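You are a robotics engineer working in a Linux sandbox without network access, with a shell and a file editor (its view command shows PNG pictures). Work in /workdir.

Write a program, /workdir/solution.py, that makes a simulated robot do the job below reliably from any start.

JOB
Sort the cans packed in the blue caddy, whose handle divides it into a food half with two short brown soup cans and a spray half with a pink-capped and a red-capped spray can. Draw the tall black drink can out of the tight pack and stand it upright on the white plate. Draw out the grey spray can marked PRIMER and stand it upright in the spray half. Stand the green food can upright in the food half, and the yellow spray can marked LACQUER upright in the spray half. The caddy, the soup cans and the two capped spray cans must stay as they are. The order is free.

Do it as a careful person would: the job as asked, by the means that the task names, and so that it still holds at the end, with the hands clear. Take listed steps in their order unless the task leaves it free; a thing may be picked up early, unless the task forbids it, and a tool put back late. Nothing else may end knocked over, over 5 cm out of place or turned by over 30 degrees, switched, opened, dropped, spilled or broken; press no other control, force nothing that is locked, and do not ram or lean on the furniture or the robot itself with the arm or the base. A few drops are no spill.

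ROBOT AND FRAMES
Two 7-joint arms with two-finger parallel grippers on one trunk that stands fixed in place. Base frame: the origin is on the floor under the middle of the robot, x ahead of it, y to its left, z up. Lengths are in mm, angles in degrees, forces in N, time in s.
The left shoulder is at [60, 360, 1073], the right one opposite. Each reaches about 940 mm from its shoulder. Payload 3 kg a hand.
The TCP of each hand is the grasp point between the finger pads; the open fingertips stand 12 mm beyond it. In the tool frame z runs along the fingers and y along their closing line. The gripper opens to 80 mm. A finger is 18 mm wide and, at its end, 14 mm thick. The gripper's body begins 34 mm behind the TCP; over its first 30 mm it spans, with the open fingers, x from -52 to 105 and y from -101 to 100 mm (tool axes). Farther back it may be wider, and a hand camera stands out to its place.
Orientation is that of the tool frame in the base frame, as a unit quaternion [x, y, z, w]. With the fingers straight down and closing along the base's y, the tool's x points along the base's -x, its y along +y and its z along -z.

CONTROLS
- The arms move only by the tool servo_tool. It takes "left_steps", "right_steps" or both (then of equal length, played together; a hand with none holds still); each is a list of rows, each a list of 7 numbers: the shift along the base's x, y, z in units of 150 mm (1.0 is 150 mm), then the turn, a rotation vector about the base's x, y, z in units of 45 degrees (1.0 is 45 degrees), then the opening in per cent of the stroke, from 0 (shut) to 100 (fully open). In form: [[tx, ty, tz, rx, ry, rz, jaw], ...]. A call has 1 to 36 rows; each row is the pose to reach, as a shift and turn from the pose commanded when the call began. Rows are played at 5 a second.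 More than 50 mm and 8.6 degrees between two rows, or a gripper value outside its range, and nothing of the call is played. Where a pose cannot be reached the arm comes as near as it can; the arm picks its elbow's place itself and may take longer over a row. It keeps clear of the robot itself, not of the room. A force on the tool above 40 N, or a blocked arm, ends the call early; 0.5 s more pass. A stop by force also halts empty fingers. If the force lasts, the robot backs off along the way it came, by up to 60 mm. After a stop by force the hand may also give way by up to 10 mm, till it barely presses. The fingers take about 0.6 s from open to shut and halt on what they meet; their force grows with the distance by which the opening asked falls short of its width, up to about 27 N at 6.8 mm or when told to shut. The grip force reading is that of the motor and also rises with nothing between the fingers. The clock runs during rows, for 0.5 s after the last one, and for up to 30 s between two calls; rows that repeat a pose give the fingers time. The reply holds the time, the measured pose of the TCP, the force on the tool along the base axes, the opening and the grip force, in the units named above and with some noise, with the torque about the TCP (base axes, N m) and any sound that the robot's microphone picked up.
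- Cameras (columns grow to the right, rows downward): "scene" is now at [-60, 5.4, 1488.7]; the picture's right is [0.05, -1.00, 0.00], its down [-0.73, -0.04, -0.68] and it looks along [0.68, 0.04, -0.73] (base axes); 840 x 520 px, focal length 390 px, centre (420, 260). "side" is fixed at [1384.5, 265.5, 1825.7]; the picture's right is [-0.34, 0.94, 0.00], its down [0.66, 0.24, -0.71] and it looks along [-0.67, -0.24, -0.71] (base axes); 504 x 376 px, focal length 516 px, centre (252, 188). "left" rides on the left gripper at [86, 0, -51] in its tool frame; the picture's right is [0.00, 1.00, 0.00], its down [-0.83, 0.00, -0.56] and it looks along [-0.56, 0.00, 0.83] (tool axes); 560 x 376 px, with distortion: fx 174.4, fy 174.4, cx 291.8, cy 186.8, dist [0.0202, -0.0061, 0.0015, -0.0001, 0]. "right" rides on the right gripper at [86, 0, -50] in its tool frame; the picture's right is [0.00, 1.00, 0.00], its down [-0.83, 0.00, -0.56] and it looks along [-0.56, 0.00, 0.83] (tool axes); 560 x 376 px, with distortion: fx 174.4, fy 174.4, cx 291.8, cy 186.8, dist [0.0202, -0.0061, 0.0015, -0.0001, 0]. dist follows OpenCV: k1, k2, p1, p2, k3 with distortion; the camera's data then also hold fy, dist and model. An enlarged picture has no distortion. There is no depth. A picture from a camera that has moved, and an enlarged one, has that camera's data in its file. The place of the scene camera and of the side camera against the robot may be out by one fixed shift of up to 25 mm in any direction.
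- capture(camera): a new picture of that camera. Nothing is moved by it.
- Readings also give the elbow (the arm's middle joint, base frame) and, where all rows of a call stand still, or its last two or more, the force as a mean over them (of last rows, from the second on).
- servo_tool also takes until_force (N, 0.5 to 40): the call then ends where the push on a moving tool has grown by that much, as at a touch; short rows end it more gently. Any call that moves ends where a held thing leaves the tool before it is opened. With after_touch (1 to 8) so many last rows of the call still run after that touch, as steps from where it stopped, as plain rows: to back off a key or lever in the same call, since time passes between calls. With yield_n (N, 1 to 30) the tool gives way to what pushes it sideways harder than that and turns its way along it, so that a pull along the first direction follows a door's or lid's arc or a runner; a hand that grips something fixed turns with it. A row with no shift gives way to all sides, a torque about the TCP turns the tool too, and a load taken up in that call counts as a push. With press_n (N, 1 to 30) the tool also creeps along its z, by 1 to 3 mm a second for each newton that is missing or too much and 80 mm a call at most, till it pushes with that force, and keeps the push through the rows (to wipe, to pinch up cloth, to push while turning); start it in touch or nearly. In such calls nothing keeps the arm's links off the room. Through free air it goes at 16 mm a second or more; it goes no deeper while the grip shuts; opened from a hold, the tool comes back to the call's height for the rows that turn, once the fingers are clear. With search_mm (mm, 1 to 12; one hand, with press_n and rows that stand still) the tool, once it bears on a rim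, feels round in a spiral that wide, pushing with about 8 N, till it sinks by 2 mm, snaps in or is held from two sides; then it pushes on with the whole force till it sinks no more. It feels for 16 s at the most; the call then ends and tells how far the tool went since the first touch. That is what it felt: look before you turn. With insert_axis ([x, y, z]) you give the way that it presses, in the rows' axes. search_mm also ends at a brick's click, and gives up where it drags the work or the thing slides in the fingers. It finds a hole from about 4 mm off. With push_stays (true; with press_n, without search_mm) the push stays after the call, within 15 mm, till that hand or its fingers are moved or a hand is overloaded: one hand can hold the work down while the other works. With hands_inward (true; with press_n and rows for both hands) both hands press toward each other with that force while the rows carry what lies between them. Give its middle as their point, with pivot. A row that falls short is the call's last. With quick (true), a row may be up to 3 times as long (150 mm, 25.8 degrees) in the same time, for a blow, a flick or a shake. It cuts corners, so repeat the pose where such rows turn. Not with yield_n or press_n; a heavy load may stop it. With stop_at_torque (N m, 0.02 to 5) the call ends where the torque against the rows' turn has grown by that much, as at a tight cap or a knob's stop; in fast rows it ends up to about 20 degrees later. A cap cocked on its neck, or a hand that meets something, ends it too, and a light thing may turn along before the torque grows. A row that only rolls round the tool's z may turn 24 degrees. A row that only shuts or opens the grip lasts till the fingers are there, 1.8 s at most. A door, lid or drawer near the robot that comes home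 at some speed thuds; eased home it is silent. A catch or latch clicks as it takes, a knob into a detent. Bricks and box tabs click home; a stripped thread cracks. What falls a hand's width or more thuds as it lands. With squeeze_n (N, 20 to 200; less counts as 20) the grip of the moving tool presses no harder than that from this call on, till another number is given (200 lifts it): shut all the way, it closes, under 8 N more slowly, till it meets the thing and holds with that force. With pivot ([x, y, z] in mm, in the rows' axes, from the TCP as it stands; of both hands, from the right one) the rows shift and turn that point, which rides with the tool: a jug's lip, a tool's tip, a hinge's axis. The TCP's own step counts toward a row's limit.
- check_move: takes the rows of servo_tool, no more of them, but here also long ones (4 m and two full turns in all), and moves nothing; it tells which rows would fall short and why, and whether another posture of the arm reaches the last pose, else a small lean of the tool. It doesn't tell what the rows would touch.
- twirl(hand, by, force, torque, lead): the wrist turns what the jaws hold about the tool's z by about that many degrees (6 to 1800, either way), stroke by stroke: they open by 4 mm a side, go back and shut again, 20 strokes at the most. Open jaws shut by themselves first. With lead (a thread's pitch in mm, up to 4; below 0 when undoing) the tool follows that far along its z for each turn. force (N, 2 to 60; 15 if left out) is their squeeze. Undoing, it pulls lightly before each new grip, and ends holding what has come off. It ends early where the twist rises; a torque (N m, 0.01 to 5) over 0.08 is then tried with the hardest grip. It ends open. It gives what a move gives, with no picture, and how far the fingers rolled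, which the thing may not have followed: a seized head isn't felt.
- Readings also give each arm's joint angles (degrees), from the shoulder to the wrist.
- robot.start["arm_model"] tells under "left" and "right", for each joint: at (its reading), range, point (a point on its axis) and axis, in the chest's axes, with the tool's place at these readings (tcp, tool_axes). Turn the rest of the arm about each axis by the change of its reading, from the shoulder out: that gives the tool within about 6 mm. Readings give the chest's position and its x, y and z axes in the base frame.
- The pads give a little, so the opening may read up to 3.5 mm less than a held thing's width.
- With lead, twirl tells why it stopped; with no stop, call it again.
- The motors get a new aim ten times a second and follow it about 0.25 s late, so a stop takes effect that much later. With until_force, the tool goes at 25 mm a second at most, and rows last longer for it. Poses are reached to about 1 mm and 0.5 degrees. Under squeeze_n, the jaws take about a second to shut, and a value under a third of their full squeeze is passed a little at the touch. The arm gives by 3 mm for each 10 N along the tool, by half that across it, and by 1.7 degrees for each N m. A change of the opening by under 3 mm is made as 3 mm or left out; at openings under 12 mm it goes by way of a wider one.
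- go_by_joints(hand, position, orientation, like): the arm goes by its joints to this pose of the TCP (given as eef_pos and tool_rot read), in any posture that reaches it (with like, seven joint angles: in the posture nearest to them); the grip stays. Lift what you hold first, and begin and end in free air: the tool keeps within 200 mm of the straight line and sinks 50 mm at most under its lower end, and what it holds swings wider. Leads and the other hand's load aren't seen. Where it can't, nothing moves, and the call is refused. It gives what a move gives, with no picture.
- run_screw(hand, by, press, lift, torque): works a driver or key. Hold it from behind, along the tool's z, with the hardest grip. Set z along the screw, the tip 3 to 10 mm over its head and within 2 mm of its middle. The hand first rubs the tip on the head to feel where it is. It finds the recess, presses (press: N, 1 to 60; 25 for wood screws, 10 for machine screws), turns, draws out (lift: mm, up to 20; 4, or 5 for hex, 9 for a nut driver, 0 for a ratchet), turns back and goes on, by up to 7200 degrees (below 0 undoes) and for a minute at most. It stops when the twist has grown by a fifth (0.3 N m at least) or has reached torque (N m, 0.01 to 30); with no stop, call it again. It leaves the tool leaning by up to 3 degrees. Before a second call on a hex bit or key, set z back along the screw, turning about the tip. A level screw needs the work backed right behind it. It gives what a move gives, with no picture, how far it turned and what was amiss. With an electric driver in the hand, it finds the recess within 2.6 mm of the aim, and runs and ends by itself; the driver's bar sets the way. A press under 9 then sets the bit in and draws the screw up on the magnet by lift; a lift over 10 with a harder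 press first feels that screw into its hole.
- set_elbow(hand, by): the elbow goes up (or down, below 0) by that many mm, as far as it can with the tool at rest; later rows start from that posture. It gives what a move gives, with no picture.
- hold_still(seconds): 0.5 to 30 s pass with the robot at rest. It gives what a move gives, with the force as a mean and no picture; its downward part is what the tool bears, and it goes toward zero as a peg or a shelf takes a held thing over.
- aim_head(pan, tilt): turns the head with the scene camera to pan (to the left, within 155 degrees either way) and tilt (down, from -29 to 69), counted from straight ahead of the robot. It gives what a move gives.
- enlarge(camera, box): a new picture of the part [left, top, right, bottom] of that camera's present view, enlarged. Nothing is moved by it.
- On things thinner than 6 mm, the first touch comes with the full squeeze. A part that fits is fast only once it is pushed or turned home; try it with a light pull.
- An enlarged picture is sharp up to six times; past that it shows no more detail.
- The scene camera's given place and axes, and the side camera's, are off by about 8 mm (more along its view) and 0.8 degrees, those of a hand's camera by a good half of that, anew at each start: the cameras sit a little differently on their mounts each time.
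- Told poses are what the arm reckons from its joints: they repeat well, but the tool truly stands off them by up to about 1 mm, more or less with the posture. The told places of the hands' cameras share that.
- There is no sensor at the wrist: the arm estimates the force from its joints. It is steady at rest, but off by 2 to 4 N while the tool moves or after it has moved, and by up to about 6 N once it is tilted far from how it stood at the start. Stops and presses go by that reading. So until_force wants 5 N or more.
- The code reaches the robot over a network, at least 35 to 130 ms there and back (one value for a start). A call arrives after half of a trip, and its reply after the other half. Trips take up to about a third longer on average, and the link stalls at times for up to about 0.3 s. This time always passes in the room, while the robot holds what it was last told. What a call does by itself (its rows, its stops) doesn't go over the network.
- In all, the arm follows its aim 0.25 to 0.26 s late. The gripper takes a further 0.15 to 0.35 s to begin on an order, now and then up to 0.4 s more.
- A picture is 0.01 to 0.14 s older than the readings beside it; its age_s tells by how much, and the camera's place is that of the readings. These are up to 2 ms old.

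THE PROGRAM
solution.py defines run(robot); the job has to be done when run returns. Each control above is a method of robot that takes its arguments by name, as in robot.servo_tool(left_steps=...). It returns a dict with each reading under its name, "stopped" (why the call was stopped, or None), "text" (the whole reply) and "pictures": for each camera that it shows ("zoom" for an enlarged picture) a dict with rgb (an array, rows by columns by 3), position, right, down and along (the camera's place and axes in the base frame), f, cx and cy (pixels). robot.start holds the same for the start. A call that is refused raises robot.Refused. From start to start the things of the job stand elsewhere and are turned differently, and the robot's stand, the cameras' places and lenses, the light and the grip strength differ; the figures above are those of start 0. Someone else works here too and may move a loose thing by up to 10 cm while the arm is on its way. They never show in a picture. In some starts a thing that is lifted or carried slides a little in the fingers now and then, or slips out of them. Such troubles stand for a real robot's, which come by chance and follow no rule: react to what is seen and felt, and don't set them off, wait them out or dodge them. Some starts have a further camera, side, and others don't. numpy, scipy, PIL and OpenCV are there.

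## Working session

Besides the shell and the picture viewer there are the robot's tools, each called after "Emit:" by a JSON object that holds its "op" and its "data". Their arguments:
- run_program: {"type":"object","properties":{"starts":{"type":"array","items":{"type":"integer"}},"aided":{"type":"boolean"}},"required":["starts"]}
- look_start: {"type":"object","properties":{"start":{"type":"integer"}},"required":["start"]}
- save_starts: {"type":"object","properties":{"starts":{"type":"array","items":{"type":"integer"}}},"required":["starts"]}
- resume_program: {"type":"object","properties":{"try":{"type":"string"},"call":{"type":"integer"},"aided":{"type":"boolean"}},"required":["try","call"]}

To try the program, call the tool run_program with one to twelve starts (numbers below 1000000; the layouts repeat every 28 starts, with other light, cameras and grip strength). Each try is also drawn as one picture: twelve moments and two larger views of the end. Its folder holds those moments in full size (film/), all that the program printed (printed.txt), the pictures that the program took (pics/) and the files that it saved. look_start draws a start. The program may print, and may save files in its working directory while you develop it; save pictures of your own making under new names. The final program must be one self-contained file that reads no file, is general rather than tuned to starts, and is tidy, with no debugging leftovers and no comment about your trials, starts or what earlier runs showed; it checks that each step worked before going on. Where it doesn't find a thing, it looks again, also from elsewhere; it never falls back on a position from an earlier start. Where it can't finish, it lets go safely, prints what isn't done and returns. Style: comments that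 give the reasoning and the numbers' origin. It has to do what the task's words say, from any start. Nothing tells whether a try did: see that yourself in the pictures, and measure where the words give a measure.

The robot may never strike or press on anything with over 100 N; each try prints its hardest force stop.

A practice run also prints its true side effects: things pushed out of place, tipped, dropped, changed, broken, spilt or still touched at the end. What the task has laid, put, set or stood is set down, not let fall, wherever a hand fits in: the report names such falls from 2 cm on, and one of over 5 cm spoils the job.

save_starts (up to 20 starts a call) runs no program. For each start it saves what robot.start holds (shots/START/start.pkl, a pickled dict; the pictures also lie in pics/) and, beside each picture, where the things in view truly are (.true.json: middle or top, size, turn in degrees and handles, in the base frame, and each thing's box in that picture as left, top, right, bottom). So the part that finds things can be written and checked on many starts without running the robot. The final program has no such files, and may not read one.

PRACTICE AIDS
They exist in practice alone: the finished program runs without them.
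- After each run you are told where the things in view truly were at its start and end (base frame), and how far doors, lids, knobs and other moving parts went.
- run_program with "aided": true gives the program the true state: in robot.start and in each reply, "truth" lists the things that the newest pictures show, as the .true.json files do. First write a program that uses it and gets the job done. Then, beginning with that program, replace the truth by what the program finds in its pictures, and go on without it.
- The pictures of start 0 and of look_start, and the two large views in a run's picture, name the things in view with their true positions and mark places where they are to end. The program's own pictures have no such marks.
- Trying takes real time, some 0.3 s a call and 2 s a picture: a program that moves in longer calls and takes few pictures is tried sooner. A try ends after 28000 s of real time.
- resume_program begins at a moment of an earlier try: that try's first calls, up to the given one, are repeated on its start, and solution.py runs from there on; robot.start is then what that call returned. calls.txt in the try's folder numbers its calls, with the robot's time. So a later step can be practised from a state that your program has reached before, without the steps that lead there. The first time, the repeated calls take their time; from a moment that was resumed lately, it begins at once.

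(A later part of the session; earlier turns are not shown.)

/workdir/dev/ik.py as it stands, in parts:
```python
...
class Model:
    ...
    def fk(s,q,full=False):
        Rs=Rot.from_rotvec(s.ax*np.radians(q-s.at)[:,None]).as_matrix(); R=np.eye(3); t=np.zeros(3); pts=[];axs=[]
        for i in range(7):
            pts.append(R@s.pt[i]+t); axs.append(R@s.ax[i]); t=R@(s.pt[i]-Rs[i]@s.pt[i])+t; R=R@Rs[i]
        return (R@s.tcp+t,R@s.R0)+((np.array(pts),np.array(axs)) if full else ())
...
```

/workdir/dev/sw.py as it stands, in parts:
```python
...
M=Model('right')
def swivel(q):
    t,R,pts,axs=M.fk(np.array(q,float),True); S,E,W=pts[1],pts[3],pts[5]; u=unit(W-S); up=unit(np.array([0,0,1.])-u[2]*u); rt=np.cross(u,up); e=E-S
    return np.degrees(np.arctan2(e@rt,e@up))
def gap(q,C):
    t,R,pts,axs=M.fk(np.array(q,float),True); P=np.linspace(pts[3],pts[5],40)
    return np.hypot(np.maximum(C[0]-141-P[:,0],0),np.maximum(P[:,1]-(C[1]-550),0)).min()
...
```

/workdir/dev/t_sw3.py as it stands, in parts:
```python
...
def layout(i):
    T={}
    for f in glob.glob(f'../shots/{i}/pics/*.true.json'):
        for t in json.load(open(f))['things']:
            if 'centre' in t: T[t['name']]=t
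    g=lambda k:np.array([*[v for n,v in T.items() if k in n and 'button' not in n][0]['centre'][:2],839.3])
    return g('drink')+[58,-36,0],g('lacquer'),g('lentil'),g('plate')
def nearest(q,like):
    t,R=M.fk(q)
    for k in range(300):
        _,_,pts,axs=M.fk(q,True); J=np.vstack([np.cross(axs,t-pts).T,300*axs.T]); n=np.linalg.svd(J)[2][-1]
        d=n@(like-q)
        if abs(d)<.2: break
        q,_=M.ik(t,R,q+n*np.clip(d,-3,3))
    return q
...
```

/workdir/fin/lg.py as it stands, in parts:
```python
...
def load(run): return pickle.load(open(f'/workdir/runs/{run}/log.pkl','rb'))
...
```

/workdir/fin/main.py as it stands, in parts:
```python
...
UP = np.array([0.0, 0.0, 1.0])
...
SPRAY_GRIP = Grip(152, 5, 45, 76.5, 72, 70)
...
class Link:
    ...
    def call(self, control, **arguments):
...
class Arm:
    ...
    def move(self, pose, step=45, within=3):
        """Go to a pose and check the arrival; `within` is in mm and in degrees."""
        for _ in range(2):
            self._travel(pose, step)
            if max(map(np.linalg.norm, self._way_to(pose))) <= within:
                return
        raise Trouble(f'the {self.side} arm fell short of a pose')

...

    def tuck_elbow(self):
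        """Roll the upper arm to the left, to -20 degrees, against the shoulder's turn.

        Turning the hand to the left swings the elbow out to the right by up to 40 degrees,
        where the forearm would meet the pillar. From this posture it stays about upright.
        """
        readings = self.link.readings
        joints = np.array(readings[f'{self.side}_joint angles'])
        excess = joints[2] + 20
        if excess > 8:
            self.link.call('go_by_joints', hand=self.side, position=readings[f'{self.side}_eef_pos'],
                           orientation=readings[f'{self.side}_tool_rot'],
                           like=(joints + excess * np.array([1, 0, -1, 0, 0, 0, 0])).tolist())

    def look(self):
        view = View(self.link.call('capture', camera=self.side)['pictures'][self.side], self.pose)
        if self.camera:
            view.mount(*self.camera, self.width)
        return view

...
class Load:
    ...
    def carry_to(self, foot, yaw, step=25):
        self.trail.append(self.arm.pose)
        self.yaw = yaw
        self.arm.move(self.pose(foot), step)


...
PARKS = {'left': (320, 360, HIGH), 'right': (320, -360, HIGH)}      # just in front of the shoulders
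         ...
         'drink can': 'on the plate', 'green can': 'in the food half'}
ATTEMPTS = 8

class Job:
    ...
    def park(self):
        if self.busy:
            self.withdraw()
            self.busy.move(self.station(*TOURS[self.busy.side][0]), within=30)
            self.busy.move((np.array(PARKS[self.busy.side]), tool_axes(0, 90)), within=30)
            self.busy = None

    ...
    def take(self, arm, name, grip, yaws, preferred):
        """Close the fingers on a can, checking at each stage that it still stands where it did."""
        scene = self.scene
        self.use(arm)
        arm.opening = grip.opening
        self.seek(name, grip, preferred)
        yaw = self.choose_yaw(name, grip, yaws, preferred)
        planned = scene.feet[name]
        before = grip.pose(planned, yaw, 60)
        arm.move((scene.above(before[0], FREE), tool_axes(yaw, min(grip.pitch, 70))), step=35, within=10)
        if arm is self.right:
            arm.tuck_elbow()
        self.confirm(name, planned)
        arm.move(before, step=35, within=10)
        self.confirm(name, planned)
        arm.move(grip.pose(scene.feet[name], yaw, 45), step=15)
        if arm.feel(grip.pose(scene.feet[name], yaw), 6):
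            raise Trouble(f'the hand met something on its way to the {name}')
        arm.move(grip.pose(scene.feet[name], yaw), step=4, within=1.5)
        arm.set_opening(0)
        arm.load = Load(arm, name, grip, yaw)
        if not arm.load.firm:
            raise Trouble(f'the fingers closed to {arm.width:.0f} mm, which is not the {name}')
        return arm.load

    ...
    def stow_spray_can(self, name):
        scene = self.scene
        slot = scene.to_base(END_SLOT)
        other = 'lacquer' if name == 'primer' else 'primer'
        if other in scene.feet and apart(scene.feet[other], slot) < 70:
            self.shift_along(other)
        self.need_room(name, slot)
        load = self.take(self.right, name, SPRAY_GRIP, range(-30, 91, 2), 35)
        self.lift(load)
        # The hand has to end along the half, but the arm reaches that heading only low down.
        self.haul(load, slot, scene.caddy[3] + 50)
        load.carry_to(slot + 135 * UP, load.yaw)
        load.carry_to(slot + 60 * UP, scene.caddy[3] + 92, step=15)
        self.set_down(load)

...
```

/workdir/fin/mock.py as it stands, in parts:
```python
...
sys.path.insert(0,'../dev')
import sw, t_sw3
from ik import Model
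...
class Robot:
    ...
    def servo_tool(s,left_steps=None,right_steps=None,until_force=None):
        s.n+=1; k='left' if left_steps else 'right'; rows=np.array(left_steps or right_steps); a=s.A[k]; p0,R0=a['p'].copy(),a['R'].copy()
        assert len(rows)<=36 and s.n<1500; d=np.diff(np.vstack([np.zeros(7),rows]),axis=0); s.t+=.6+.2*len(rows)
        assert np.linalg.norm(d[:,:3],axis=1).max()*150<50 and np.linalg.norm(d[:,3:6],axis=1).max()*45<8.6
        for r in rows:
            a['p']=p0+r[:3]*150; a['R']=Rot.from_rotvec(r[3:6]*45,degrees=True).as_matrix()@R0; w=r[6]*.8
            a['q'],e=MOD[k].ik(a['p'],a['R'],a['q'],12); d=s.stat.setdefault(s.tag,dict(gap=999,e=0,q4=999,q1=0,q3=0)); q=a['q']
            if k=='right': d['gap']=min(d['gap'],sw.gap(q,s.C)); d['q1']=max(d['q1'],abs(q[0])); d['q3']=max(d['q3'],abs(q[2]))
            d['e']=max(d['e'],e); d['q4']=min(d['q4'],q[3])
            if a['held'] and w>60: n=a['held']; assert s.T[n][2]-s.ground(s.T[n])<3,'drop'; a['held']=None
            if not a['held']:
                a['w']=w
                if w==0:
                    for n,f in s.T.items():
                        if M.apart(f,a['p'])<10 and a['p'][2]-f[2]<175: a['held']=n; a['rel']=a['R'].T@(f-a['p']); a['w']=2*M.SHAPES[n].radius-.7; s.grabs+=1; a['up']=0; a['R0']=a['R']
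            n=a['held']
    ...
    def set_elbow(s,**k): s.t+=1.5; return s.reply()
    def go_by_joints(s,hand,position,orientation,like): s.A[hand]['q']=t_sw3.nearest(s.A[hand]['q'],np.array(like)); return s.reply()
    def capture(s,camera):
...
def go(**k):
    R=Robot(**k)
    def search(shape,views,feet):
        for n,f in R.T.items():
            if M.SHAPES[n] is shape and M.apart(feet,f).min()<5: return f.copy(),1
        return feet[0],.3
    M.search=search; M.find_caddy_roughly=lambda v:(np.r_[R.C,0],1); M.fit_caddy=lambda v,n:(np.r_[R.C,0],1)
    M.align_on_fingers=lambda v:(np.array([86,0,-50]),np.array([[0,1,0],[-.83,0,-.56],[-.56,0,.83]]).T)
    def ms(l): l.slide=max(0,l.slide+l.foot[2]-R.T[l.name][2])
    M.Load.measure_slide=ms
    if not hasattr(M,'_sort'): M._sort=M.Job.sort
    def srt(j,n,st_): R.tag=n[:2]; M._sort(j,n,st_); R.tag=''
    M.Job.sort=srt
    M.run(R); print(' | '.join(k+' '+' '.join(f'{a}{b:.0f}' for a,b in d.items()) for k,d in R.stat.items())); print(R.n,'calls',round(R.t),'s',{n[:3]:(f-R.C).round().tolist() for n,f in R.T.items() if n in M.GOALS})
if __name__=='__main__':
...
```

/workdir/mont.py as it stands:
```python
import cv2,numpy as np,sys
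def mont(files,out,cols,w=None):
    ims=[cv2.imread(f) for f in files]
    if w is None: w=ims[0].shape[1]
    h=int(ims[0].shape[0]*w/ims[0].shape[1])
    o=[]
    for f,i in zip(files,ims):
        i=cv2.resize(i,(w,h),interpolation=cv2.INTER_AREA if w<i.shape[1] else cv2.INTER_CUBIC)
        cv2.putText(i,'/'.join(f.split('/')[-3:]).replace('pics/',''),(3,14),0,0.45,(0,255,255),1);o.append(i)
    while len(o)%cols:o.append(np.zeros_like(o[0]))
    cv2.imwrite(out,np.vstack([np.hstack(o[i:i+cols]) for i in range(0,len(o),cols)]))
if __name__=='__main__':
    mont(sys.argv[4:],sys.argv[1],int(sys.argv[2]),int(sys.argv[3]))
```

```bash
cd /workdir/dev; cat >> sw.py <<'E'
E
cat > arm3.py <<'E'
from sw import *
def spheres(q,sg=1):
    t,R,pts,axs=M.fk(np.array(q,float),True); W=pts[5]; z=axs[4]*np.sign(axs[4]@(W-pts[3])); y=sg*axs[5]; E=pts[3]
    S=[(W+b*y+c*z,r) for b,c,r in[(85,0,47),(80,-50,35),(75,-100,30),(60,-140,35),(30,-190,50),(0,-225,58),(0,-280,58),(0,-330,58),(0,0,52)]]
    S+=[(E+k*axs[3],60) for k in(-55,0,55)]
    return S
def dist(q,C,sg=1):
    d=[np.hypot(max(C[0]-141-p[0],0),max(p[1]-(C[1]-550),0))-r for p,r in spheres(q,sg)]; return round(min(d)),int(np.argmin(d))
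if __name__=='__main__':
    C=np.array([620,240,839.3])
    for q in([-3,45,50,79,8,44,-66],[1,44,44,76,15,49,-73],[2,49,43,80,15,42,-77]): print(q,round(gap(q,C)),dist(q,C,1),dist(q,C,-1))
    L=pickle.load(open('../runs/008_start13/log.pkl','rb')); print(L[20].keys())
E
python3 arm3.py; cut -c1-220 ../runs/008_start13/printed.txt | tail -32; grep -n "blocked" ../runs/*/printed.txt | cut -c1-200;  cd ../fin; python3 lg.py 012_start69 | grep blocked
```

```text
[-3, 45, 50, 79, 8, 44, -66] 104 (15, 6) (15, 6)
[1, 44, 44, 76, 15, 49, -73] 111 (25, 6) (25, 6)
[2, 49, 43, 80, 15, 42, -77] 109 (15, 7) (15, 7)
dict_keys(['tag', 'side', 'pic', 'p', 'R', 'w', 'truth', 't', 'q'])
  STOP 96.9 stopped in row 3 (right hand): the arm was blocked (forearm on something outside); the commanded pose is now the measured one
   hold primer 96.9 rel [  2.   2. -64.] tilt 0 foot 963.0 w 63.4 ff 36.7 F [ 0.6  0.  -4. ]
  STOP 98.7 stopped in row 3 (right hand): the arm was blocked (forearm on something outside); the commanded pose is now the measured one
   hold primer 98.7 rel [  2.   2. -65.] tilt 1 foot 948.0 w 63.4 ff 36.7 F [ 0.6 -0.3 -4.4]
  STOP 102.7 stopped in row 12 (right hand): the arm was blocked (forearm on something outside); the commanded pose is now the measured one
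   hold primer 102.7 rel [  1.   2. -65.] tilt 1 foot 931.0 w 63.4 ff 37.3 F [ 0.3  0.1 -3.7]
primer touch at [-10.3   9.5  88.3] True
   hold primer 104.2 rel [   0.   10. -153.] tilt 0 foot 843.0 w 72.5 ff 0.0 F [ 0.2 -0.7 -0.7]
  STOP 105.2 stopped in row 3 (right hand): the arm was blocked (forearm on something outside); the commanded pose is now the measured one
drink plan 25 60 16.3
   hold drink 114.5 rel [  2.   1. -64.] tilt 0 foot 843.0 w 65.3 ff 30.9 F [0.3 2.7 1.6]
   hold drink 115.7 rel [  2.   1. -63.] tilt 0 foot 863.0 w 65.3 ff 30.9 F [-0.2  1.6 -5.6]
   hold drink 117.5 rel [  1.   1. -64.] tilt 0 foot 988.0 w 65.3 ff 31.3 F [ 0.4  0.5 -4.9]
   hold drink 120.9 rel [  2.   1. -63.] tilt 1 foot 987.0 w 65.3 ff 31.3 F [ 0.2  2.  -2.6]
   hold drink 124.1 rel [  2.  -0. -63.] tilt 1 foot 988.0 w 65.3 ff 30.2 F [ 0.6  1.  -5.2]
   hold drink 126.0 rel [  1.  -1. -63.] tilt 0 foot 894.0 w 65.3 ff 30.8 F [-0.1  0.4 -4.6]
   hold drink 127.2 rel [  1.  -1. -64.] tilt 1 foot 854.0 w 65.3 ff 31.3 F [-0.1  1.5 -3.2]
  STOP 129.3 stopped in row 7 (right hand): the force on the tool changed by as much as was asked; the commanded pose now lies on the row's line, as far along as t
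   hold drink 129.3 rel [  1.  -1. -64.] tilt 0 foot 845.0 w 65.3 ff 31.1 F [ 0.9  1.  -1.5]
drink touch at [-0.5  0.1 -0.2] True
   hold drink 130.8 rel [  2.  -0. -64.] tilt 0 foot 845.0 w 80.0 ff 0.1 F [0.9 0.8 1.6]
green plan -70 85 16.4
   hold green 147.0 rel [ -1.   1. -39.] tilt 1 foot 839.0 w 75.0 ff 33.6 F [1.3 0.3 0.3]
   hold green 148.2 rel [ -1.   1. -40.] tilt 1 foot 859.0 w 75.0 ff 34.0 F [ 1.  -0.1 -5.9]
   hold green 149.9 rel [ -1.   1. -40.] tilt 1 foot 989.0 w 75.0 ff 33.2 F [-0.5 -0.4 -4.9]
   hold green 152.6 rel [ -0.  -1. -40.] tilt 1 foot 988.0 w 75.0 ff 33.5 F [-0.6 -0.5 -7. ]
   hold green 155.7 rel [ -0.  -1. -40.] tilt 1 foot 989.0 w 75.0 ff 33.4 F [ 0.   0.2 -4.1]
   hold green 157.8 rel [ -1.  -1. -40.] tilt 1 foot 850.0 w 75.0 ff 33.9 F [ 0.   0.  -5.2]
  STOP 159.6 stopped in row 6 (left hand): the force on the tool changed by as much as was asked; the commanded pose now lies on the row's line, as far along as th
   hold green 159.6 rel [ -1.  -1. -40.] tilt 1 foot 843.0 w 75.0 ff 33.3 F [ 0.4 -1.4 -4.2]
green touch at [0.5 0.1 0.5] True
   hold green 161.0 rel [ -1.  -1. -41.] tilt 0 foot 843.0 w 80.0 ff 0.0 F [ 0.2 -0.9 -0.3]
../runs/008_start13/printed.txt:24:  STOP 96.9 stopped in row 3 (right hand): the arm was blocked (forearm on something outside); the commanded pose is now the measured one
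../runs/008_start13/printed.txt:26:  STOP 98.7 stopped in row 3 (right hand): the arm was blocked (forearm on something outside); the commanded pose is now the measured one
../runs/008_start13/printed.txt:28:  STOP 102.7 stopped in row 12 (right hand): the arm was blocked (forearm on something outside); the commanded pose is now the measured one
../runs/008_start13/printed.txt:32:  STOP 105.2 stopped in row 3 (right hand): the arm was blocked (forearm on something outside); the commanded pose is now the measured one
../runs/008_start19/printed.txt:8:  STOP 53.0 stopped in row 3 (right hand): the arm was blocked; the commanded pose is now the measured one
../runs/008_start19/printed.txt:10:  STOP 56.5 stopped in row 15 (right hand): the arm was blocked (forearm on something outside); the commanded pose is now the measured one
../runs/008_start19/printed.txt:14:  STOP 59.5 stopped in row 2 (right hand): the arm was blocked; the commanded pose is now the measured one
../runs/008_start19/printed.txt:15:  STOP 60.4 stopped in row 2 (right hand): the arm was blocked; the commanded pose is now the measured one
../runs/012_start69/printed.txt:2:primer: stopped in row 6 (right hand): the arm was blocked (forearm on something outside); the commanded pose is now the measured one
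../runs/012_start69/printed.txt:3:primer: stopped in row 6 (right hand): the arm was blocked (forearm on something outside); the commanded pose is now the measured one
177 servo r [  71 -118  242] y90 p45 w64 q[ -3  45  50  79   8  44 -66] el[ 324 -311 1259] (right hand): the arm was blocked (forearm on somethi
224 servo r [  68 -114  255] y82 p45 w63 q[ -6  44  55  84  -1  35 -52] el[ 320 -322 1267] (right hand): the arm was blocked (forearm on somethi
```

```bash
cd /workdir; ls runs/012_start69/film; python3 mont.py v/m.png 2 640 runs/012_start69/film/$(ls runs/012_start69/film | sed -n 4p) runs/012_start69/film/$(ls runs/012_start69/film | sed -n 9p)
```

```text
00_0s.png
01_17s.png
02_50s.png
03_66s.png
04_83s.png
05_107s.png
06_128s.png
07_162s.png
08_192s.png
09_226s.png
10_282s.png
11_323s.png
```

View /workdir/v/m.png

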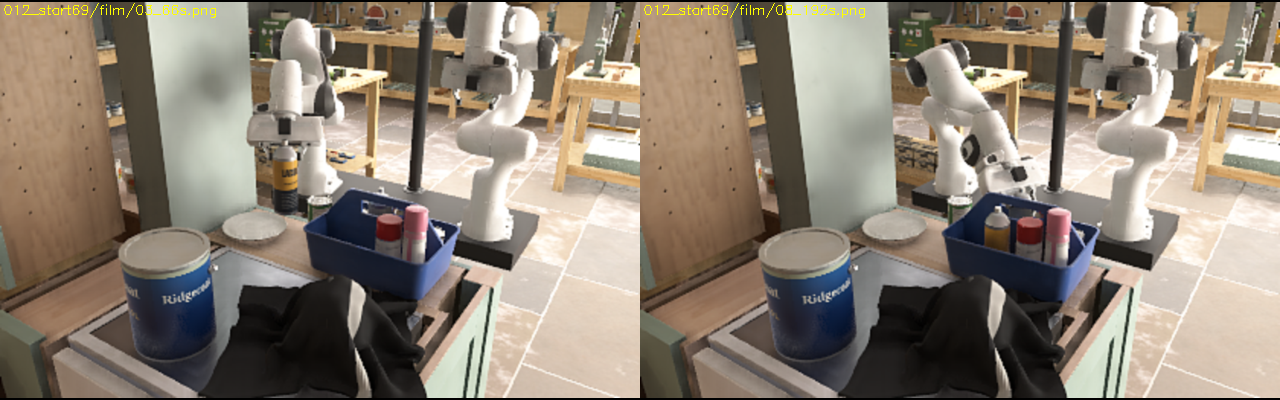

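```bash
cd /workdir/dev; cut -c1-200 ../runs/008_start19/printed.txt | head -18; echo; cut -c1-200 ../runs/010_start19/printed.txt | head -12; diff ../runs/008_start19/solution.py ../runs/010_start19/solution.py; python3 - <<'E'
from arm3 import *
for run,C in(('008_start13',[620,240]),('008_start19',[670,140])):
  for l in pickle.load(open(f'../runs/{run}/log.pkl','rb')):
    if l['side']=='right' and l['t']>40 and l['t']<135 and (run=='008_start13' and l['t']>105 or run!='008_start13' and l['t']<62): print(run,l['tag'],round(l['t']),np.round(l['q']),l['p'].round(),round(swivel(l['q'])),round(gap(l['q'],C)),dist(l['q'],C))
E
```

```text
lacquer plan 30 45 27.6
   hold lacquer 43.5 rel [  3.   1. -64.] tilt 1 foot 839.0 w 63.1 ff 19.2 F [-0.2  1.3  2.2]
   hold lacquer 44.7 rel [  2.   1. -85.] tilt 1 foot 839.0 w 60.5 ff 12.2 F [1.1 0.9 4.4]
  STOP 45.8 stopped in row 2 (right hand): the held thing left the tool; the commanded pose is now the measured one
   hold lacquer 45.8 rel [   3.   -0. -127.] tilt 1 foot 839.0 w 54.9 ff 0.1 F [-0.2  2.6  1.4]
   hold lacquer 49.7 rel [-174. -239. -202.] tilt 1 foot 839.0 w 54.9 ff 0.1 F [-0.8  1.8  1. ]
   hold lacquer 51.9 rel [-176. -239. -143.] tilt 1 foot 839.0 w 54.9 ff 0.0 F [-1.2  0.3  1.9]
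  STOP 53.0 stopped in row 3 (right hand): the arm was blocked; the commanded pose is now the measured one
   hold lacquer 53.0 rel [-175. -240. -130.] tilt 1 foot 839.0 w 54.9 ff 0.0 F [-1.3  0.   2.2]
  STOP 56.5 stopped in row 15 (right hand): the arm was blocked (forearm on something outside); the commanded pose is now the measured one
   hold lacquer 56.5 rel [-172. -244. -108.] tilt 1 foot 839.0 w 54.9 ff 0.0 F [-1.   0.4  1.7]
lacquer touch at [-4.3  5.3 40.4] True
   hold lacquer 58.5 rel [-171. -245. -108.] tilt 1 foot 839.0 w 71.8 ff 0.0 F [-0.7  0.7  1.7]
  STOP 59.5 stopped in row 2 (right hand): the arm was blocked; the commanded pose is now the measured one
  STOP 60.4 stopped in row 2 (right hand): the arm was blocked; the commanded pose is now the measured one
  SHORT 166.0 1.5 [  8.5  11.8  38.3  92.6 -10.3  75.9  48.4]
  SHORT 206.2 1.3 [  8.4  11.8  38.3  92.6 -10.3  75.9  48.3]

[ 562.7 -216.   995.1] 80.0 [ 99.1 -18.3 -81.7 155.   16.3 -17.3 -36.8]
ask 0
43.7 -64.0 tilt 1 foot 839.0 w 63.1 ff 24.3 F [-0.3  1.4  1.6]
44.9 -64.0 tilt 1 foot 849.0 w 63.1 ff 24.6 F [ 0.5  2.8 -3.7]
[ 93.4 -17.8 -75.8 154.9  16.9 -15.4 -36.5]
46.1 -64.0 tilt 2 foot 864.0 w 63.1 ff 24.6 F [-0.9  1.7 -2.4]
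  STOP 48.4 stopped in row 8 (right hand): the force on the tool changed
48.4 -65.0 tilt 2 foot 839.0 w 63.1 ff 23.8 F [-0.7  2.9 -2.2]
50.4 -65.0 tilt 1 foot 839.0 w 80.0 ff 0.0 F [-0.8  3.3  1.6]
51.1 -63.0 tilt 1 foot 839.0 w 80.0 ff 0.1 F [1.3 2.2 1.5]
ask 0
53.4 -64.0 tilt 1 foot 839.0 w 63.1 ff 24.0 F [0.5 1.3 1.3]
75c75
<         if r['stopped']: print('  STOP',r['time_s'],r['stopped'][:150])
---
>         if r['stopped']: print('  STOP',r['time_s'],r['stopped'][:60])
81c81
<             if t['name']==N[s.held]: print('   hold',s.held,r['time_s'],'rel',np.round(t['centre']-s.p,0),'tilt',t['tilt'],'foot',t['foot_top_z'][0],'w',s.g('gripper_width'),'ff',s.g('finger_force'),'F',s.g('wrist_force'))
---
>             if t['name']==N[s.held]: print(r['time_s'],np.round(t['centre']-s.p,0)[2],'tilt',t['tilt'],'foot',t['foot_top_z'][0],'w',s.g('gripper_width'),'ff',s.g('finger_force'),'F',s.g('wrist_force'))
84c84
<         while True:
---
>         for _ in range(3):
145,190c145,146
< def main(robot):
<     sh={'r':robot.start}; L,Rr=Arm(robot,'left',sh),Arm(robot,'right',sh); W=World(); W.update(robot.start)
<     down=tool_axes(0,90); C=W.C*[1,1,0]
<     parkL=np.array([400,420,1250.]); parkR=np.array([330,C[1]-400,1250.])
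<     for A in(L,Rr): A.go([*A.p[:2],1200],down)
<     Rr.go(parkR,down)
<     for q,yaw,pitch in[((-40,60,1200),0,90),((-20,0,1180),-70,90),((-60,-120,1180),-30,80),((-80,0,1180),-10,55),((-20,20,1180),60,90),((40,-20,1170),0,90)]:
<         L.go(C+q,tool_axes(yaw,pitch)); L.look('cal',W)
<     L.go(parkL,down)
<     for q,yaw,pitch in[((-40,-330,1200),0,90),((-20,-300,1180),-60,90),((-80,-240,1180),10,55),((-20,-220,1180),80,90),((-60,-80,1180),30,80),((0,-250,1170),0,90)]:
<         Rr.go(C+q,tool_axes(yaw,pitch)); Rr.look('cal',W)
<     def to_slot(name,yaw,pitch,lift):
<         h,a,w=GR[name]; R=tool_axes(yaw,pitch); p=Rr.p
<         Rr.path((p+20*UP,R,7)); Rr.path((p+lift*UP,R,25))
<         Rr.look(name+'_held',W)
<         slot=W.place((71,-114,4))
<         q,R=gpose(slot,h,50,pitch,a); Rr.path(([*q[:2],Rr.p[2]],R,25),(q+135*UP,R,25)); Rr.look(name+'_over',W)
<         q,R=gpose(slot,h,95,pitch,a); Rr.path((q+75*UP,R,15))
<         setdown(W,Rr,name,slot,h,95,pitch,a,72,30)
<     yaw,pitch=pick(W,Rr,'lacquer',range(-30,91,10),[45],30); to_slot('lacquer',yaw,pitch,145)
<     Rr.path((C+(-100,-300,1200),tool_axes(20,70),45),(parkR,down,45))
<     # shift along
<     f=W.at['lacquer']; p,R=gpose(f,156.5,0,85,12); L.jaw=100
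<     L.go([*p[:2],1140],R); L.look('pinch_hover',W); L.go(p+35*UP,R); L.look('pinch_pre',W); L.go(p,R,step=4,until_force=5); L.look('pinch_at',W)
<     L.held='lacquer'; L.grip(56,4); L.path((L.p+14*UP,R,5))
<     q,R=gpose(W.place((68,-30,4)),156.5,0,85,12); L.path((q+14*UP,R,10))
<     st=L.go(q-6*UP,R,step=2,until_force=5); print('pinch touch',L.p-q); L.grip(80); L.held=None; L.go([*q[:2],1140],R); L.look('pinch_done',W); L.go(parkL,down)
<     pass
<     yaw,pitch=pick(W,Rr,'primer',range(34,50,2),[45],40); to_slot('primer',yaw,pitch,230)
<     yaw,pitch=pick(W,Rr,'drink',range(0,50,5),[60],30)
<     h,a,w=GR['drink']; p=Rr.p; R=Rr.R
<     Rr.path((p+20*UP,R,7)); Rr.path((p+145*UP,R,25))
<     Rr.look('drink_held',W)
<     Rr.go(Rr.p+[0,-250,0],tool_axes(0,pitch),step=20); Rr.look('drink_way',W)
<     while True:
<         f=W.at['plate']+6*UP; q,R=gpose(f,h,-35,pitch,a); Rr.go([*q[:2],Rr.p[2]],R,step=20); Rr.go(q+50*UP,R,step=20); Rr.look('drink_over',W)
<         if np.linalg.norm(W.at['plate']+6*UP-f)<4: break
<         print('MOVED plate',W.at['plate']+6*UP-f); Rr.go(q+140*UP)
<     setdown(W,Rr,'drink',f,h,-35,pitch,a,80); Rr.go(C+(-100,-300,1200),tool_axes(0,80)); Rr.look('plate_done',W); Rr.go(parkR,down)
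<     yaw,pitch=pick(W,L,'green',range(-100,61,10),[85,75],-30)
<     h,a,w=GR['green']; p=L.p; R=L.R
<     L.path((p+20*UP,R,7)); L.path((p+150*UP,R,25))
<     L.look('green_held',W)
<     f=W.place((-63,0,4)); q,R=gpose(f,h,0,pitch,a)
<     L.go([q[0],L.p[1]+30,L.p[2]],R,step=20); L.go([*q[:2],L.p[2]],R,step=20); L.look('green_over',W)
<     setdown(W,L,'green',f,h,0,pitch,a,80,100); L.go(C+(-30,0,1200),down); L.look('end',W); L.go(parkL,down)
---
> 
> 
192,193c148,155
<     try: main(robot)
<     finally: pickle.dump(LOG,open('log.pkl','wb'))
---
>     sh={'r':robot.start}; A=Arm(robot,'right',sh); W=World()
>     p,R=A.p,A.R; print(p,A.g('gripper_width'),A.g('joint angles'))
>     A.held='lacquer'
>     for k,w in enumerate((0,0,62.5,62.5,60,55)):
>         print('ask',w); A.grip(w,5); st=A.path((p+10*UP,R,4)); print(A.g('joint angles'))
>         if not st: st=A.path((p+35*UP,R,25),(p+25*UP,R,25))
>         if not st: A.go(p-10*UP,R,step=4,until_force=5)
>         A.grip(80); A.path((p,R,10))
008_start13 primer_back 105 [-11.  47.  61.  88. -17.  31. -37.] [ 680.  130. 1093.] 41 96 (0, 6)
008_start13 drink_hover 109 [ 35.  30.  27.  77. -36.  53.  47.] [ 534.  261. 1140.] 14 277 (167, 9)
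008_start13 drink_pre 111 [ 36.  34.  23.  85. -41.  42.  54.] [ 533.  263. 1041.] 13 271 (159, 9)
008_start13 drink_at 113 [ 37.  43.  22.  78. -45.  41.  55.] [560. 275. 989.] 15 261 (148, 9)
008_start13 drink_held 118 [ 37.  37.  26.  68. -37.  56.  45.] [ 560.  276. 1135.] 16 274 (162, 9)
008_start13 drink_way 121 [ 22.   2.  20. 115. -30.  44.  59.] [ 560.   25. 1134.] 1 236 (190, 5)
008_start13 drink_over 126 [ 12.   6.  10. 121. -40.  43.  84.] [ 639. -183. 1041.] 1 105 (69, 8)
008_start13 drink_low 127 [ 12.   9.   9. 123. -43.  38.  88.] [ 639. -182. 1001.] 1 99 (63, 8)
008_start13 drink_back 133 [ 14.  -3.  11. 118. -32.  54.  76.] [ 613. -166. 1140.] -1 136 (93, 8)
008_start13 plate_done 135 [ 22.  -8.  12. 111.  -4.  69.  35.] [ 520.  -60. 1200.] -2 202 (158, 8)Traceback (most recent call last):
  File "<stdin>", line 3, in <module>
FileNotFoundError: [Errno 2] No such file or directory: '../runs/008_start19/log.pkl'
```

```bash
cd /workdir/dev; python3 - <<'E'
from arm3 import *
from t_sw3 import nearest
for q in([12,28,29,92,-5,19,-13],[-10,35,60,92,-20,19,-13],[32,10,16,112,-30,14,33],[26,-4,9,105,-2,75,35]):
  q=np.array(q,float); t,R=M.fk(q)
  for d in(15,25,40,60,80):
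    q2=nearest(q,q+d*np.array([1,0,-1,0,0,0,0])); m,Rm=M.fk((q+q2)/2)
    print(q,d,q2.round(),round(swivel(q)),round(swivel(q2)),(m-t).round(1),round(np.degrees(Rot.from_matrix(Rm@R.T).magnitude()),1))
E
cd ../fin; cat > t_m19.py <<'E'
import mock,sys,numpy as np,main as M
from mock import *
import arm3
np.set_printoptions(suppress=True,linewidth=200)
_s=Robot.servo_tool
def s2(s,**k):
    r=_s(s,**k); a=s.A['right']
    if 'right_steps' in k and s.tag in sys.argv[2]: R=a['R']; print(s.tag,(a['p']-s.C).round(),round(np.degrees(np.arctan2(-R[0,1],R[1,1]))),a['q'].round(),round(sw.swivel(a['q'])),arm3.dist(a['q'],s.C))
    return r
Robot.servo_tool=s2
C,L,G,P=t_sw3.layout(int(sys.argv[1])); C=np.round(C[:2]/10)*10; go(C=C,lac=L[:2]-C,gre=G[:2]-C,pla=P[:2]-C)
E
python3 t_m19.py 19 la | grep "^la"
```

```text
[ 12.  28.  29.  92.  -5.  19. -13.] 15 [ 19.  27.  21.  92.   4.  19. -19.] 14 9 [-0.   0.2 -0.9] 0.1
[ 12.  28.  29.  92.  -5.  19. -13.] 25 [ 24.  26.  15.  92.  10.  19. -23.] 14 7 [-0.   0.5 -2.8] 0.3
[ 12.  28.  29.  92.  -5.  19. -13.] 40 [ 34.  25.   4.  91.  20.  20. -29.] 14 2 [ 0.3  0.8 -7.9] 0.9
[ 12.  28.  29.  92.  -5.  19. -13.] 60 [ 47.  26. -11.  90.  33.  23. -37.] 14 -5 [  1.7  -0.1 -19.6] 2.2
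[ 12.  28.  29.  92.  -5.  19. -13.] 80 [ 59.  28. -26.  89.  44.  26. -43.] 14 -12 [  4.5  -3.6 -37. ] 4.2
[-10.  35.  60.  92. -20.  19. -13.] 15 [ -7.  33.  56.  92. -13.  18. -17.] 31 28 [-0.1  0.2 -0.4] 0.1
[-10.  35.  60.  92. -20.  19. -13.] 25 [ -5.  31.  53.  93.  -8.  18. -21.] 31 26 [-0.3  0.7 -1.2] 0.2
[-10.  35.  60.  92. -20.  19. -13.] 40 [  0.  28.  47.  93.   3.  18. -28.] 31 21 [-0.8  2.3 -4.4] 0.6
[-10.  35.  60.  92. -20.  19. -13.] 60 [ 17.  23.  27.  92.  25.  20. -42.] 31 11 [ -1.3   7.3 -22. ] 2.7
[-10.  35.  60.  92. -20.  19. -13.] 80 [ 38.  21.   2.  90.  42.  24. -52.] 31 1 [ -0.4  11.  -54.5] 6.3
[ 32.  10.  16. 112. -30.  14.  33.] 15 [ 45.  10.   3. 113. -24.  13.  29.] 3 1 [-0.1  0.2 -0.8] 0.1
[ 32.  10.  16. 112. -30.  14.  33.] 25 [ 53.  10.  -6. 113. -20.  13.  26.] 3 -1 [-0.1  0.4 -2.2] 0.2
[ 32.  10.  16. 112. -30.  14.  33.] 40 [ 65.  10. -18. 113. -14.  12.  22.] 3 -3 [-0.1  1.  -5.2] 0.6
[ 32.  10.  16. 112. -30.  14.  33.] 60 [ 79.  11. -31. 113.  -6.  11.  16.] 3 -6 [  0.2   1.7 -10.8] 1.2
[ 32.  10.  16. 112. -30.  14.  33.] 80 [ 89.  12. -41. 114.   2.  11.  10.] 3 -9 [  1.    2.3 -17.5] 1.9
[ 26.  -4.   9. 105.  -2.  75.  35.] 15 [ 41.  -4.  -6. 105.  -3.  75.  36.] -1 0 [-0.1 -0.   0.3] 0.0
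[ 26.  -4.   9. 105.  -2.  75.  35.] 25 [ 51.  -4. -15. 105.  -4.  75.  36.] -1 1 [-0.2 -0.1  0.9] 0.1
[ 26.  -4.   9. 105.  -2.  75.  35.] 40 [ 67.  -5. -30. 105.  -5.  75.  37.] -1 3 [-0.6 -0.3  2.6] 0.3
[ 26.  -4.   9. 105.  -2.  75.  35.] 60 [ 87.  -6. -49. 105.  -8.  75.  39.] -1 6 [-1.8 -0.8  7.7] 0.8
[ 26.  -4.   9. 105.  -2.  75.  35.] 80 [104. -10. -64. 105. -12.  76.  42.] -1 11 [-5.1 -2.3 20.1] 2.1
la [-161. -395.  300.] 35 [ -1. -28.  11. 141.  18.  49. -35.] -6 (149, 8)
la [-150. -361.  300.] 8 [ -8. -32.  29. 155.  24.  10.  -7.] -17 (223, 8)
la [-150. -361.  198.] 8 [-13. -18.  31. 162.  -1. -11.  14.] -9 (200, 8)
la [-139. -360.  187.] 8 [-20. -15.  38. 161.  -0. -13.  14.] -9 (193, 8)
la [-108. -355.  156.] 8 [-62.  -7.  82. 155.  12. -19.   2.] -7 (184, 8)
la [-108. -355.  156.] 8 [-62.  -7.  82. 155.  12. -19.   2.] -7 (184, 8)
la [-108. -355.  156.] 8 [-62.  -7.  82. 155.  12. -19.   2.] -7 (184, 8)
la [-108. -355.  176.] 8 [-41.  -9.  60. 155.   9. -15.   5.] -8 (181, 8)
la [-108. -355.  306.] 8 [ -6. -24.  23. 149.   7.   8.   4.] -10 (182, 8)
la [  69. -358.  306.] 50 [ 23.  10. -16. 106.  53.  40. -77.] -3 (72, 8)
la [  69. -117.  306.] 50 [ 39.  23. -12.  92.  42.  29. -51.] -5 (228, 5)
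la [  69. -117.  295.] 50 [ 38.  23. -11.  92.  43.  28. -52.] -5 (228, 5)
la [  71. -118.  220.] 92 [ 22.  37.  -0.  75.  50.  61. -93.] 0 (162, 5)
la [  71. -118.  185.] 92 [ 22.  39.   0.  77.  51.  59. -96.] 0 (164, 6)
la [  71. -118.  160.] 92 [ 22.  40.   1.  77.  52.  57. -98.] 0 (163, 9)
la [  71. -118.  160.] 92 [ 22.  40.   1.  77.  52.  57. -98.] 0 (163, 9)
la [  71. -118.  235.] 92 [ 22.  36.  -1.  74.  49.  62. -92.] 0 (161, 5)
la [  71. -118.  300.] 50 [ 38.  23. -11.  91.  42.  28. -51.] -5 (226, 5)
la [  26. -168.  300.] 50 [ 44.  20. -21.  89.  19.  55. -33.] -7 (219, 5)
```

```bash
cd /workdir/fin; python3 - <<'E'
s=open('main.py').read()
def rep(a,b,n=1):
    global s
    assert s.count(a)==n,(a,s.count(a)); s=s.replace(a,b)
def between(a,b,new):
    global s
    i=s.index(a); j=s.index(b,i); s=s[:i]+new+s[j:]
between("    def tuck_elbow","    def look(self)",'''    def roll_elbow(self, low, high):
        """Bring the upper arm's roll into a range, against the shoulder's turn; the tool stays.

        The joints go straight, so it is done in steps: in one of 30 degrees the tool sags by 4 mm.
        """
        for _ in range(8):
            readings = self.link.readings
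            joints = np.array(readings[f'{self.side}_joint angles'])
            if low <= joints[2] <= high:
                return
            step = np.copysign(30, joints[2] - high) * np.array([1, 0, -1, 0, 0, 0, 0])
            self.link.call('go_by_joints', hand=self.side, position=readings[f'{self.side}_eef_pos'],
                           orientation=readings[f'{self.side}_tool_rot'], like=(joints + step).tolist())

''')
rep("""        if arm is self.right:
            arm.tuck_elbow()
""","""        if grip is SPRAY_GRIP:
            arm.roll_elbow(*TUCKED)
""")
rep("""        load.carry_to(slot + 135 * UP, load.yaw)
""","""        self.right.roll_elbow(*UPRIGHT)
        load.carry_to(slot + 135 * UP, load.yaw)
""")
rep("""            self.busy.move((np.array(PARKS""","""            self.busy.roll_elbow(*NEUTRAL)
            self.busy.move((np.array(PARKS""")
rep("ATTEMPTS = 8","""# Ranges of the upper arm's roll. The turn into the end slot swings the elbow out, and the
# forearm into the pillar, unless it begins UPRIGHT; TUCKED at the grip leads to that.
# Only from NEUTRAL does the arm fold back to its park without the shoulder spinning round.
TUCKED, UPRIGHT, NEUTRAL = (-50, -10), (-50, 10), (-15, 20)
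ATTEMPTS = 8""")
open('main.py','w').write(s)
s=open('mock.py').read()
s=s.replace("import sw, t_sw3","import sw, t_sw3, arm3").replace("sw.gap(q,s.C)","arm3.dist(q,s.C)[0]")
s=s.replace("np.array(like)); return","np.array(like)); s.stat[s.tag]['J']+=1+9*bool(s.A[hand]['held']); return").replace("q1=0,q3=0)","q1=0,q3=0,J=0)")
s=s.replace("f'{a}{b:.0f}'","f'{a}={b:.0f}'")
open('mock.py','w').write(s)
E
python3 mock.py | grep -v "tight\|^The "; (python3 mock.py 0 1 2 5 9 13 > /tmp/a & python3 mock.py 19 20 22 24 25 > /tmp/b; wait); cat /tmp/a /tmp/b | grep -v "tight\|^The \|calls"; python3 t_m19.py 19 la | grep "^la"
```

```text
 gap=136 e=0 q4=71 q1=39 q3=25 J=0 | la gap=135 e=0 q4=66 q1=67 q3=42 J=2 | pr gap=118 e=0 q4=68 q1=88 q3=59 J=3 | dr gap=70 e=0 q4=73 q1=66 q3=39 J=0 | gr gap=125 e=0 q4=89 q1=68 q3=40 J=1
181 calls 218 s {'lac': [68.0, -36.0, 4.0], 'gre': [-63.0, 0.0, 4.0], 'pri': [71.0, -114.0, 4.0], 'dri': [-59.0, -438.0, 6.0]}
lacquer: the held thing left the tool
lacquer: the lacquer slid in the fingers
primer: the held thing left the tool
 gap=7 e=10 q4=67 q1=163 q3=86 J=8 | la gap=-45 e=84 q4=66 q1=163 q3=160 J=100 | pr gap=-44 e=39 q4=66 q1=163 q3=113 J=104 | dr gap=-5 e=238 q4=79 q1=163 q3=96 J=0 | gr gap=48 e=0 q4=81 q1=137 q3=77 J=8
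293 calls 350 s {'lac': [68.0, -36.0, 4.0], 'gre': [-63.0, 0.0, 4.0], 'pri': [71.0, -114.0, 4.0], 'dri': [59.0, -433.0, 6.0]}
== 0 [670. 190.] [  24. -256.] [ -70. -250.] [ -59. -438.]
 gap=136 e=0 q4=71 q1=39 q3=25 J=0 | la gap=135 e=0 q4=66 q1=67 q3=42 J=2 | pr gap=118 e=0 q4=68 q1=88 q3=59 J=3 | dr gap=70 e=0 q4=73 q1=66 q3=39 J=0 | gr gap=125 e=0 q4=89 q1=68 q3=40 J=1
== 1 [670. 240.] [  70. -250.] [ -37. -262.] [  35. -425.]
 gap=105 e=0 q4=60 q1=40 q3=28 J=0 | la gap=114 e=0 q4=56 q1=52 q3=29 J=2 | pr gap=101 e=0 q4=57 q1=70 q3=40 J=2 | dr gap=84 e=0 q4=54 q1=73 q3=47 J=0 | gr gap=121 e=0 q4=88 q1=69 q3=43 J=1
== 2 [620. 140.] [  91. -240.] [ -57. -242.] [   7. -428.]
 gap=147 e=0 q4=73 q1=19 q3=19 J=0 | la gap=152 e=0 q4=89 q1=49 q3=23 J=1 | pr gap=132 e=0 q4=82 q1=60 q3=25 J=2 | dr gap=67 e=0 q4=95 q1=55 q3=25 J=0 | gr gap=122 e=0 q4=89 q1=50 q3=22 J=1
== 5 [720. 190.] [  95. -252.] [ -99. -236.] [   0. -410.]
 gap=142 e=0 q4=49 q1=32 q3=30 J=1 | la gap=130 e=0 q4=35 q1=44 q3=25 J=2 | pr gap=136 e=0 q4=36 q1=63 q3=41 J=2 | dr gap=111 e=0 q4=57 q1=73 q3=54 J=0 | gr gap=147 e=0 q4=83 q1=70 q3=51 J=2
== 9 [620. 190.] [  70. -250.] [ -68. -260.] [ -20. -435.]
 gap=104 e=0 q4=79 q1=23 q3=25 J=0 | la gap=136 e=0 q4=82 q1=70 q3=44 J=2 | pr gap=93 e=0 q4=84 q1=85 q3=53 J=3 | dr gap=56 e=0 q4=84 q1=57 q3=23 J=0 | gr gap=115 e=0 q4=98 q1=54 q3=22 J=1
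== 13 [620. 240.] [ 107. -235.] [ -83. -250.] [  20. -424.]
 gap=65 e=0 q4=77 q1=35 q3=31 J=0 | la gap=87 e=0 q4=76 q1=55 q3=30 J=2 | pr gap=75 e=0 q4=77 q1=70 q3=31 J=2 | dr gap=69 e=0 q4=69 q1=68 q3=35 J=0 | gr gap=106 e=0 q4=106 q1=66 q3=31 J=1
== 19 [670. 140.] [-104. -355.] [ -34. -236.] [  59. -433.]
 gap=50 e=0 q4=67 q1=153 q3=100 J=5 | la gap=-27 e=22 q4=73 q1=159 q3=119 J=85 | pr gap=-27 e=2 q4=66 q1=162 q3=94 J=96 | dr gap=17 e=137 q4=84 q1=163 q3=94 J=0 | gr gap=63 e=0 q4=71 q1=128 q3=75 J=8
== 20 [670. 240.] [ 105. -253.] [ -52. -236.] [   6. -399.]
 gap=105 e=0 q4=60 q1=28 q3=28 J=0 | la gap=92 e=0 q4=57 q1=46 q3=28 J=2 | pr gap=79 e=0 q4=58 q1=59 q3=28 J=2 | dr gap=98 e=0 q4=54 q1=63 q3=34 J=0 | gr gap=125 e=0 q4=94 q1=58 q3=30 J=1
== 22 [620. 240.] [  55. -244.] [ -70. -250.] [  15. -414.]
 gap=65 e=0 q4=77 q1=49 q3=31 J=0 | la gap=110 e=0 q4=75 q1=65 q3=35 J=2 | pr gap=95 e=0 q4=76 q1=77 q3=41 J=2 | dr gap=80 e=0 q4=69 q1=78 q3=46 J=0 | gr gap=99 e=0 q4=105 q1=79 q3=42 J=1
== 24 [670. 140.] [  16. -268.] [ -70. -250.] [ -34. -444.]
 gap=158 e=0 q4=67 q1=27 q3=20 J=0 | la gap=138 e=0 q4=73 q1=50 q3=29 J=1 | pr gap=156 e=0 q4=66 q1=68 q3=37 J=2 | dr gap=67 e=0 q4=86 q1=82 q3=59 J=0 | gr gap=113 e=0 q4=79 q1=88 q3=60 J=2
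== 25 [620. 190.] [  39. -252.] [ -85. -235.] [   0. -410.]
 gap=104 e=0 q4=79 q1=35 q3=25 J=0 | la gap=136 e=0 q4=82 q1=81 q3=53 J=2 | pr gap=111 e=0 q4=84 q1=98 q3=66 J=3 | dr gap=81 e=0 q4=84 q1=67 q3=35 J=0 | gr gap=122 e=0 q4=104 q1=66 q3=32 J=1
la [-161. -395.  300.] 35 [ -1. -28.  11. 141.  18.  49. -35.] -6 (149, 8)
la [-150. -361.  300.] 8 [ -8. -32.  29. 155.  24.  10.  -7.] -17 (223, 8)
la [-150. -361.  198.] 8 [ 22. -15. -16. 150. -95.   2.  91.] 4 (110, 8)
la [-139. -360.  187.] 8 [  23.  -11.  -17.  146. -103.    1.  100.] 3 (96, 8)
la [-108. -355.  156.] 8 [  32.   -1.  -24.  137. -123.    1.  118.] 1 (74, 8)
la [-108. -355.  156.] 8 [  33.   -1.  -25.  137. -123.    1.  118.] 1 (74, 8)
la [-108. -355.  156.] 8 [  39.   -1.  -31.  137. -122.    1.  118.] 1 (73, 8)
la [-108. -355.  176.] 8 [  38.   -5.  -31.  139. -109.    1.  107.] 2 (72, 8)
la [-108. -355.  306.] 8 [ 46. -25. -32. 144. -55.  18.  50.] 15 (122, 8)
la [  69. -358.  306.] 50 [116. -43. -96. 109. -25.  30. -28.] 45 (13, 8)
la [  69. -117.  306.] 50 [ 158.  -39. -119.   93.  -30.   26.   -7.] 35 (85, 6)
la [  69. -117.  295.] 50 [153. -88. -74.  89. -98.  62.  13.] 99 (-16, 6)
la [  71. -118.  220.] 92 [159. -98. -69.  73. -74.  74. -42.] 112 (-17, 6)
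la [  71. -118.  185.] 92 [158. -98. -73.  75. -72.  70. -44.] 108 (-23, 6)
la [  71. -118.  160.] 92 [156. -98. -77.  76. -70.  67. -45.] 105 (-25, 6)
la [  71. -118.  160.] 92 [156. -98. -77.  76. -70.  67. -45.] 105 (-25, 6)
la [  71. -118.  235.] 92 [158. -92. -73.  73. -67.  71. -43.] 105 (-21, 6)
la [  71. -118.  300.] 50 [151. -79. -80.  88. -89.  56.  13.] 88 (-13, 6)
la [  26. -168.  300.] 50 [151. -70. -79.  85. -74.  83.   9.] 83 (4, 6)
```

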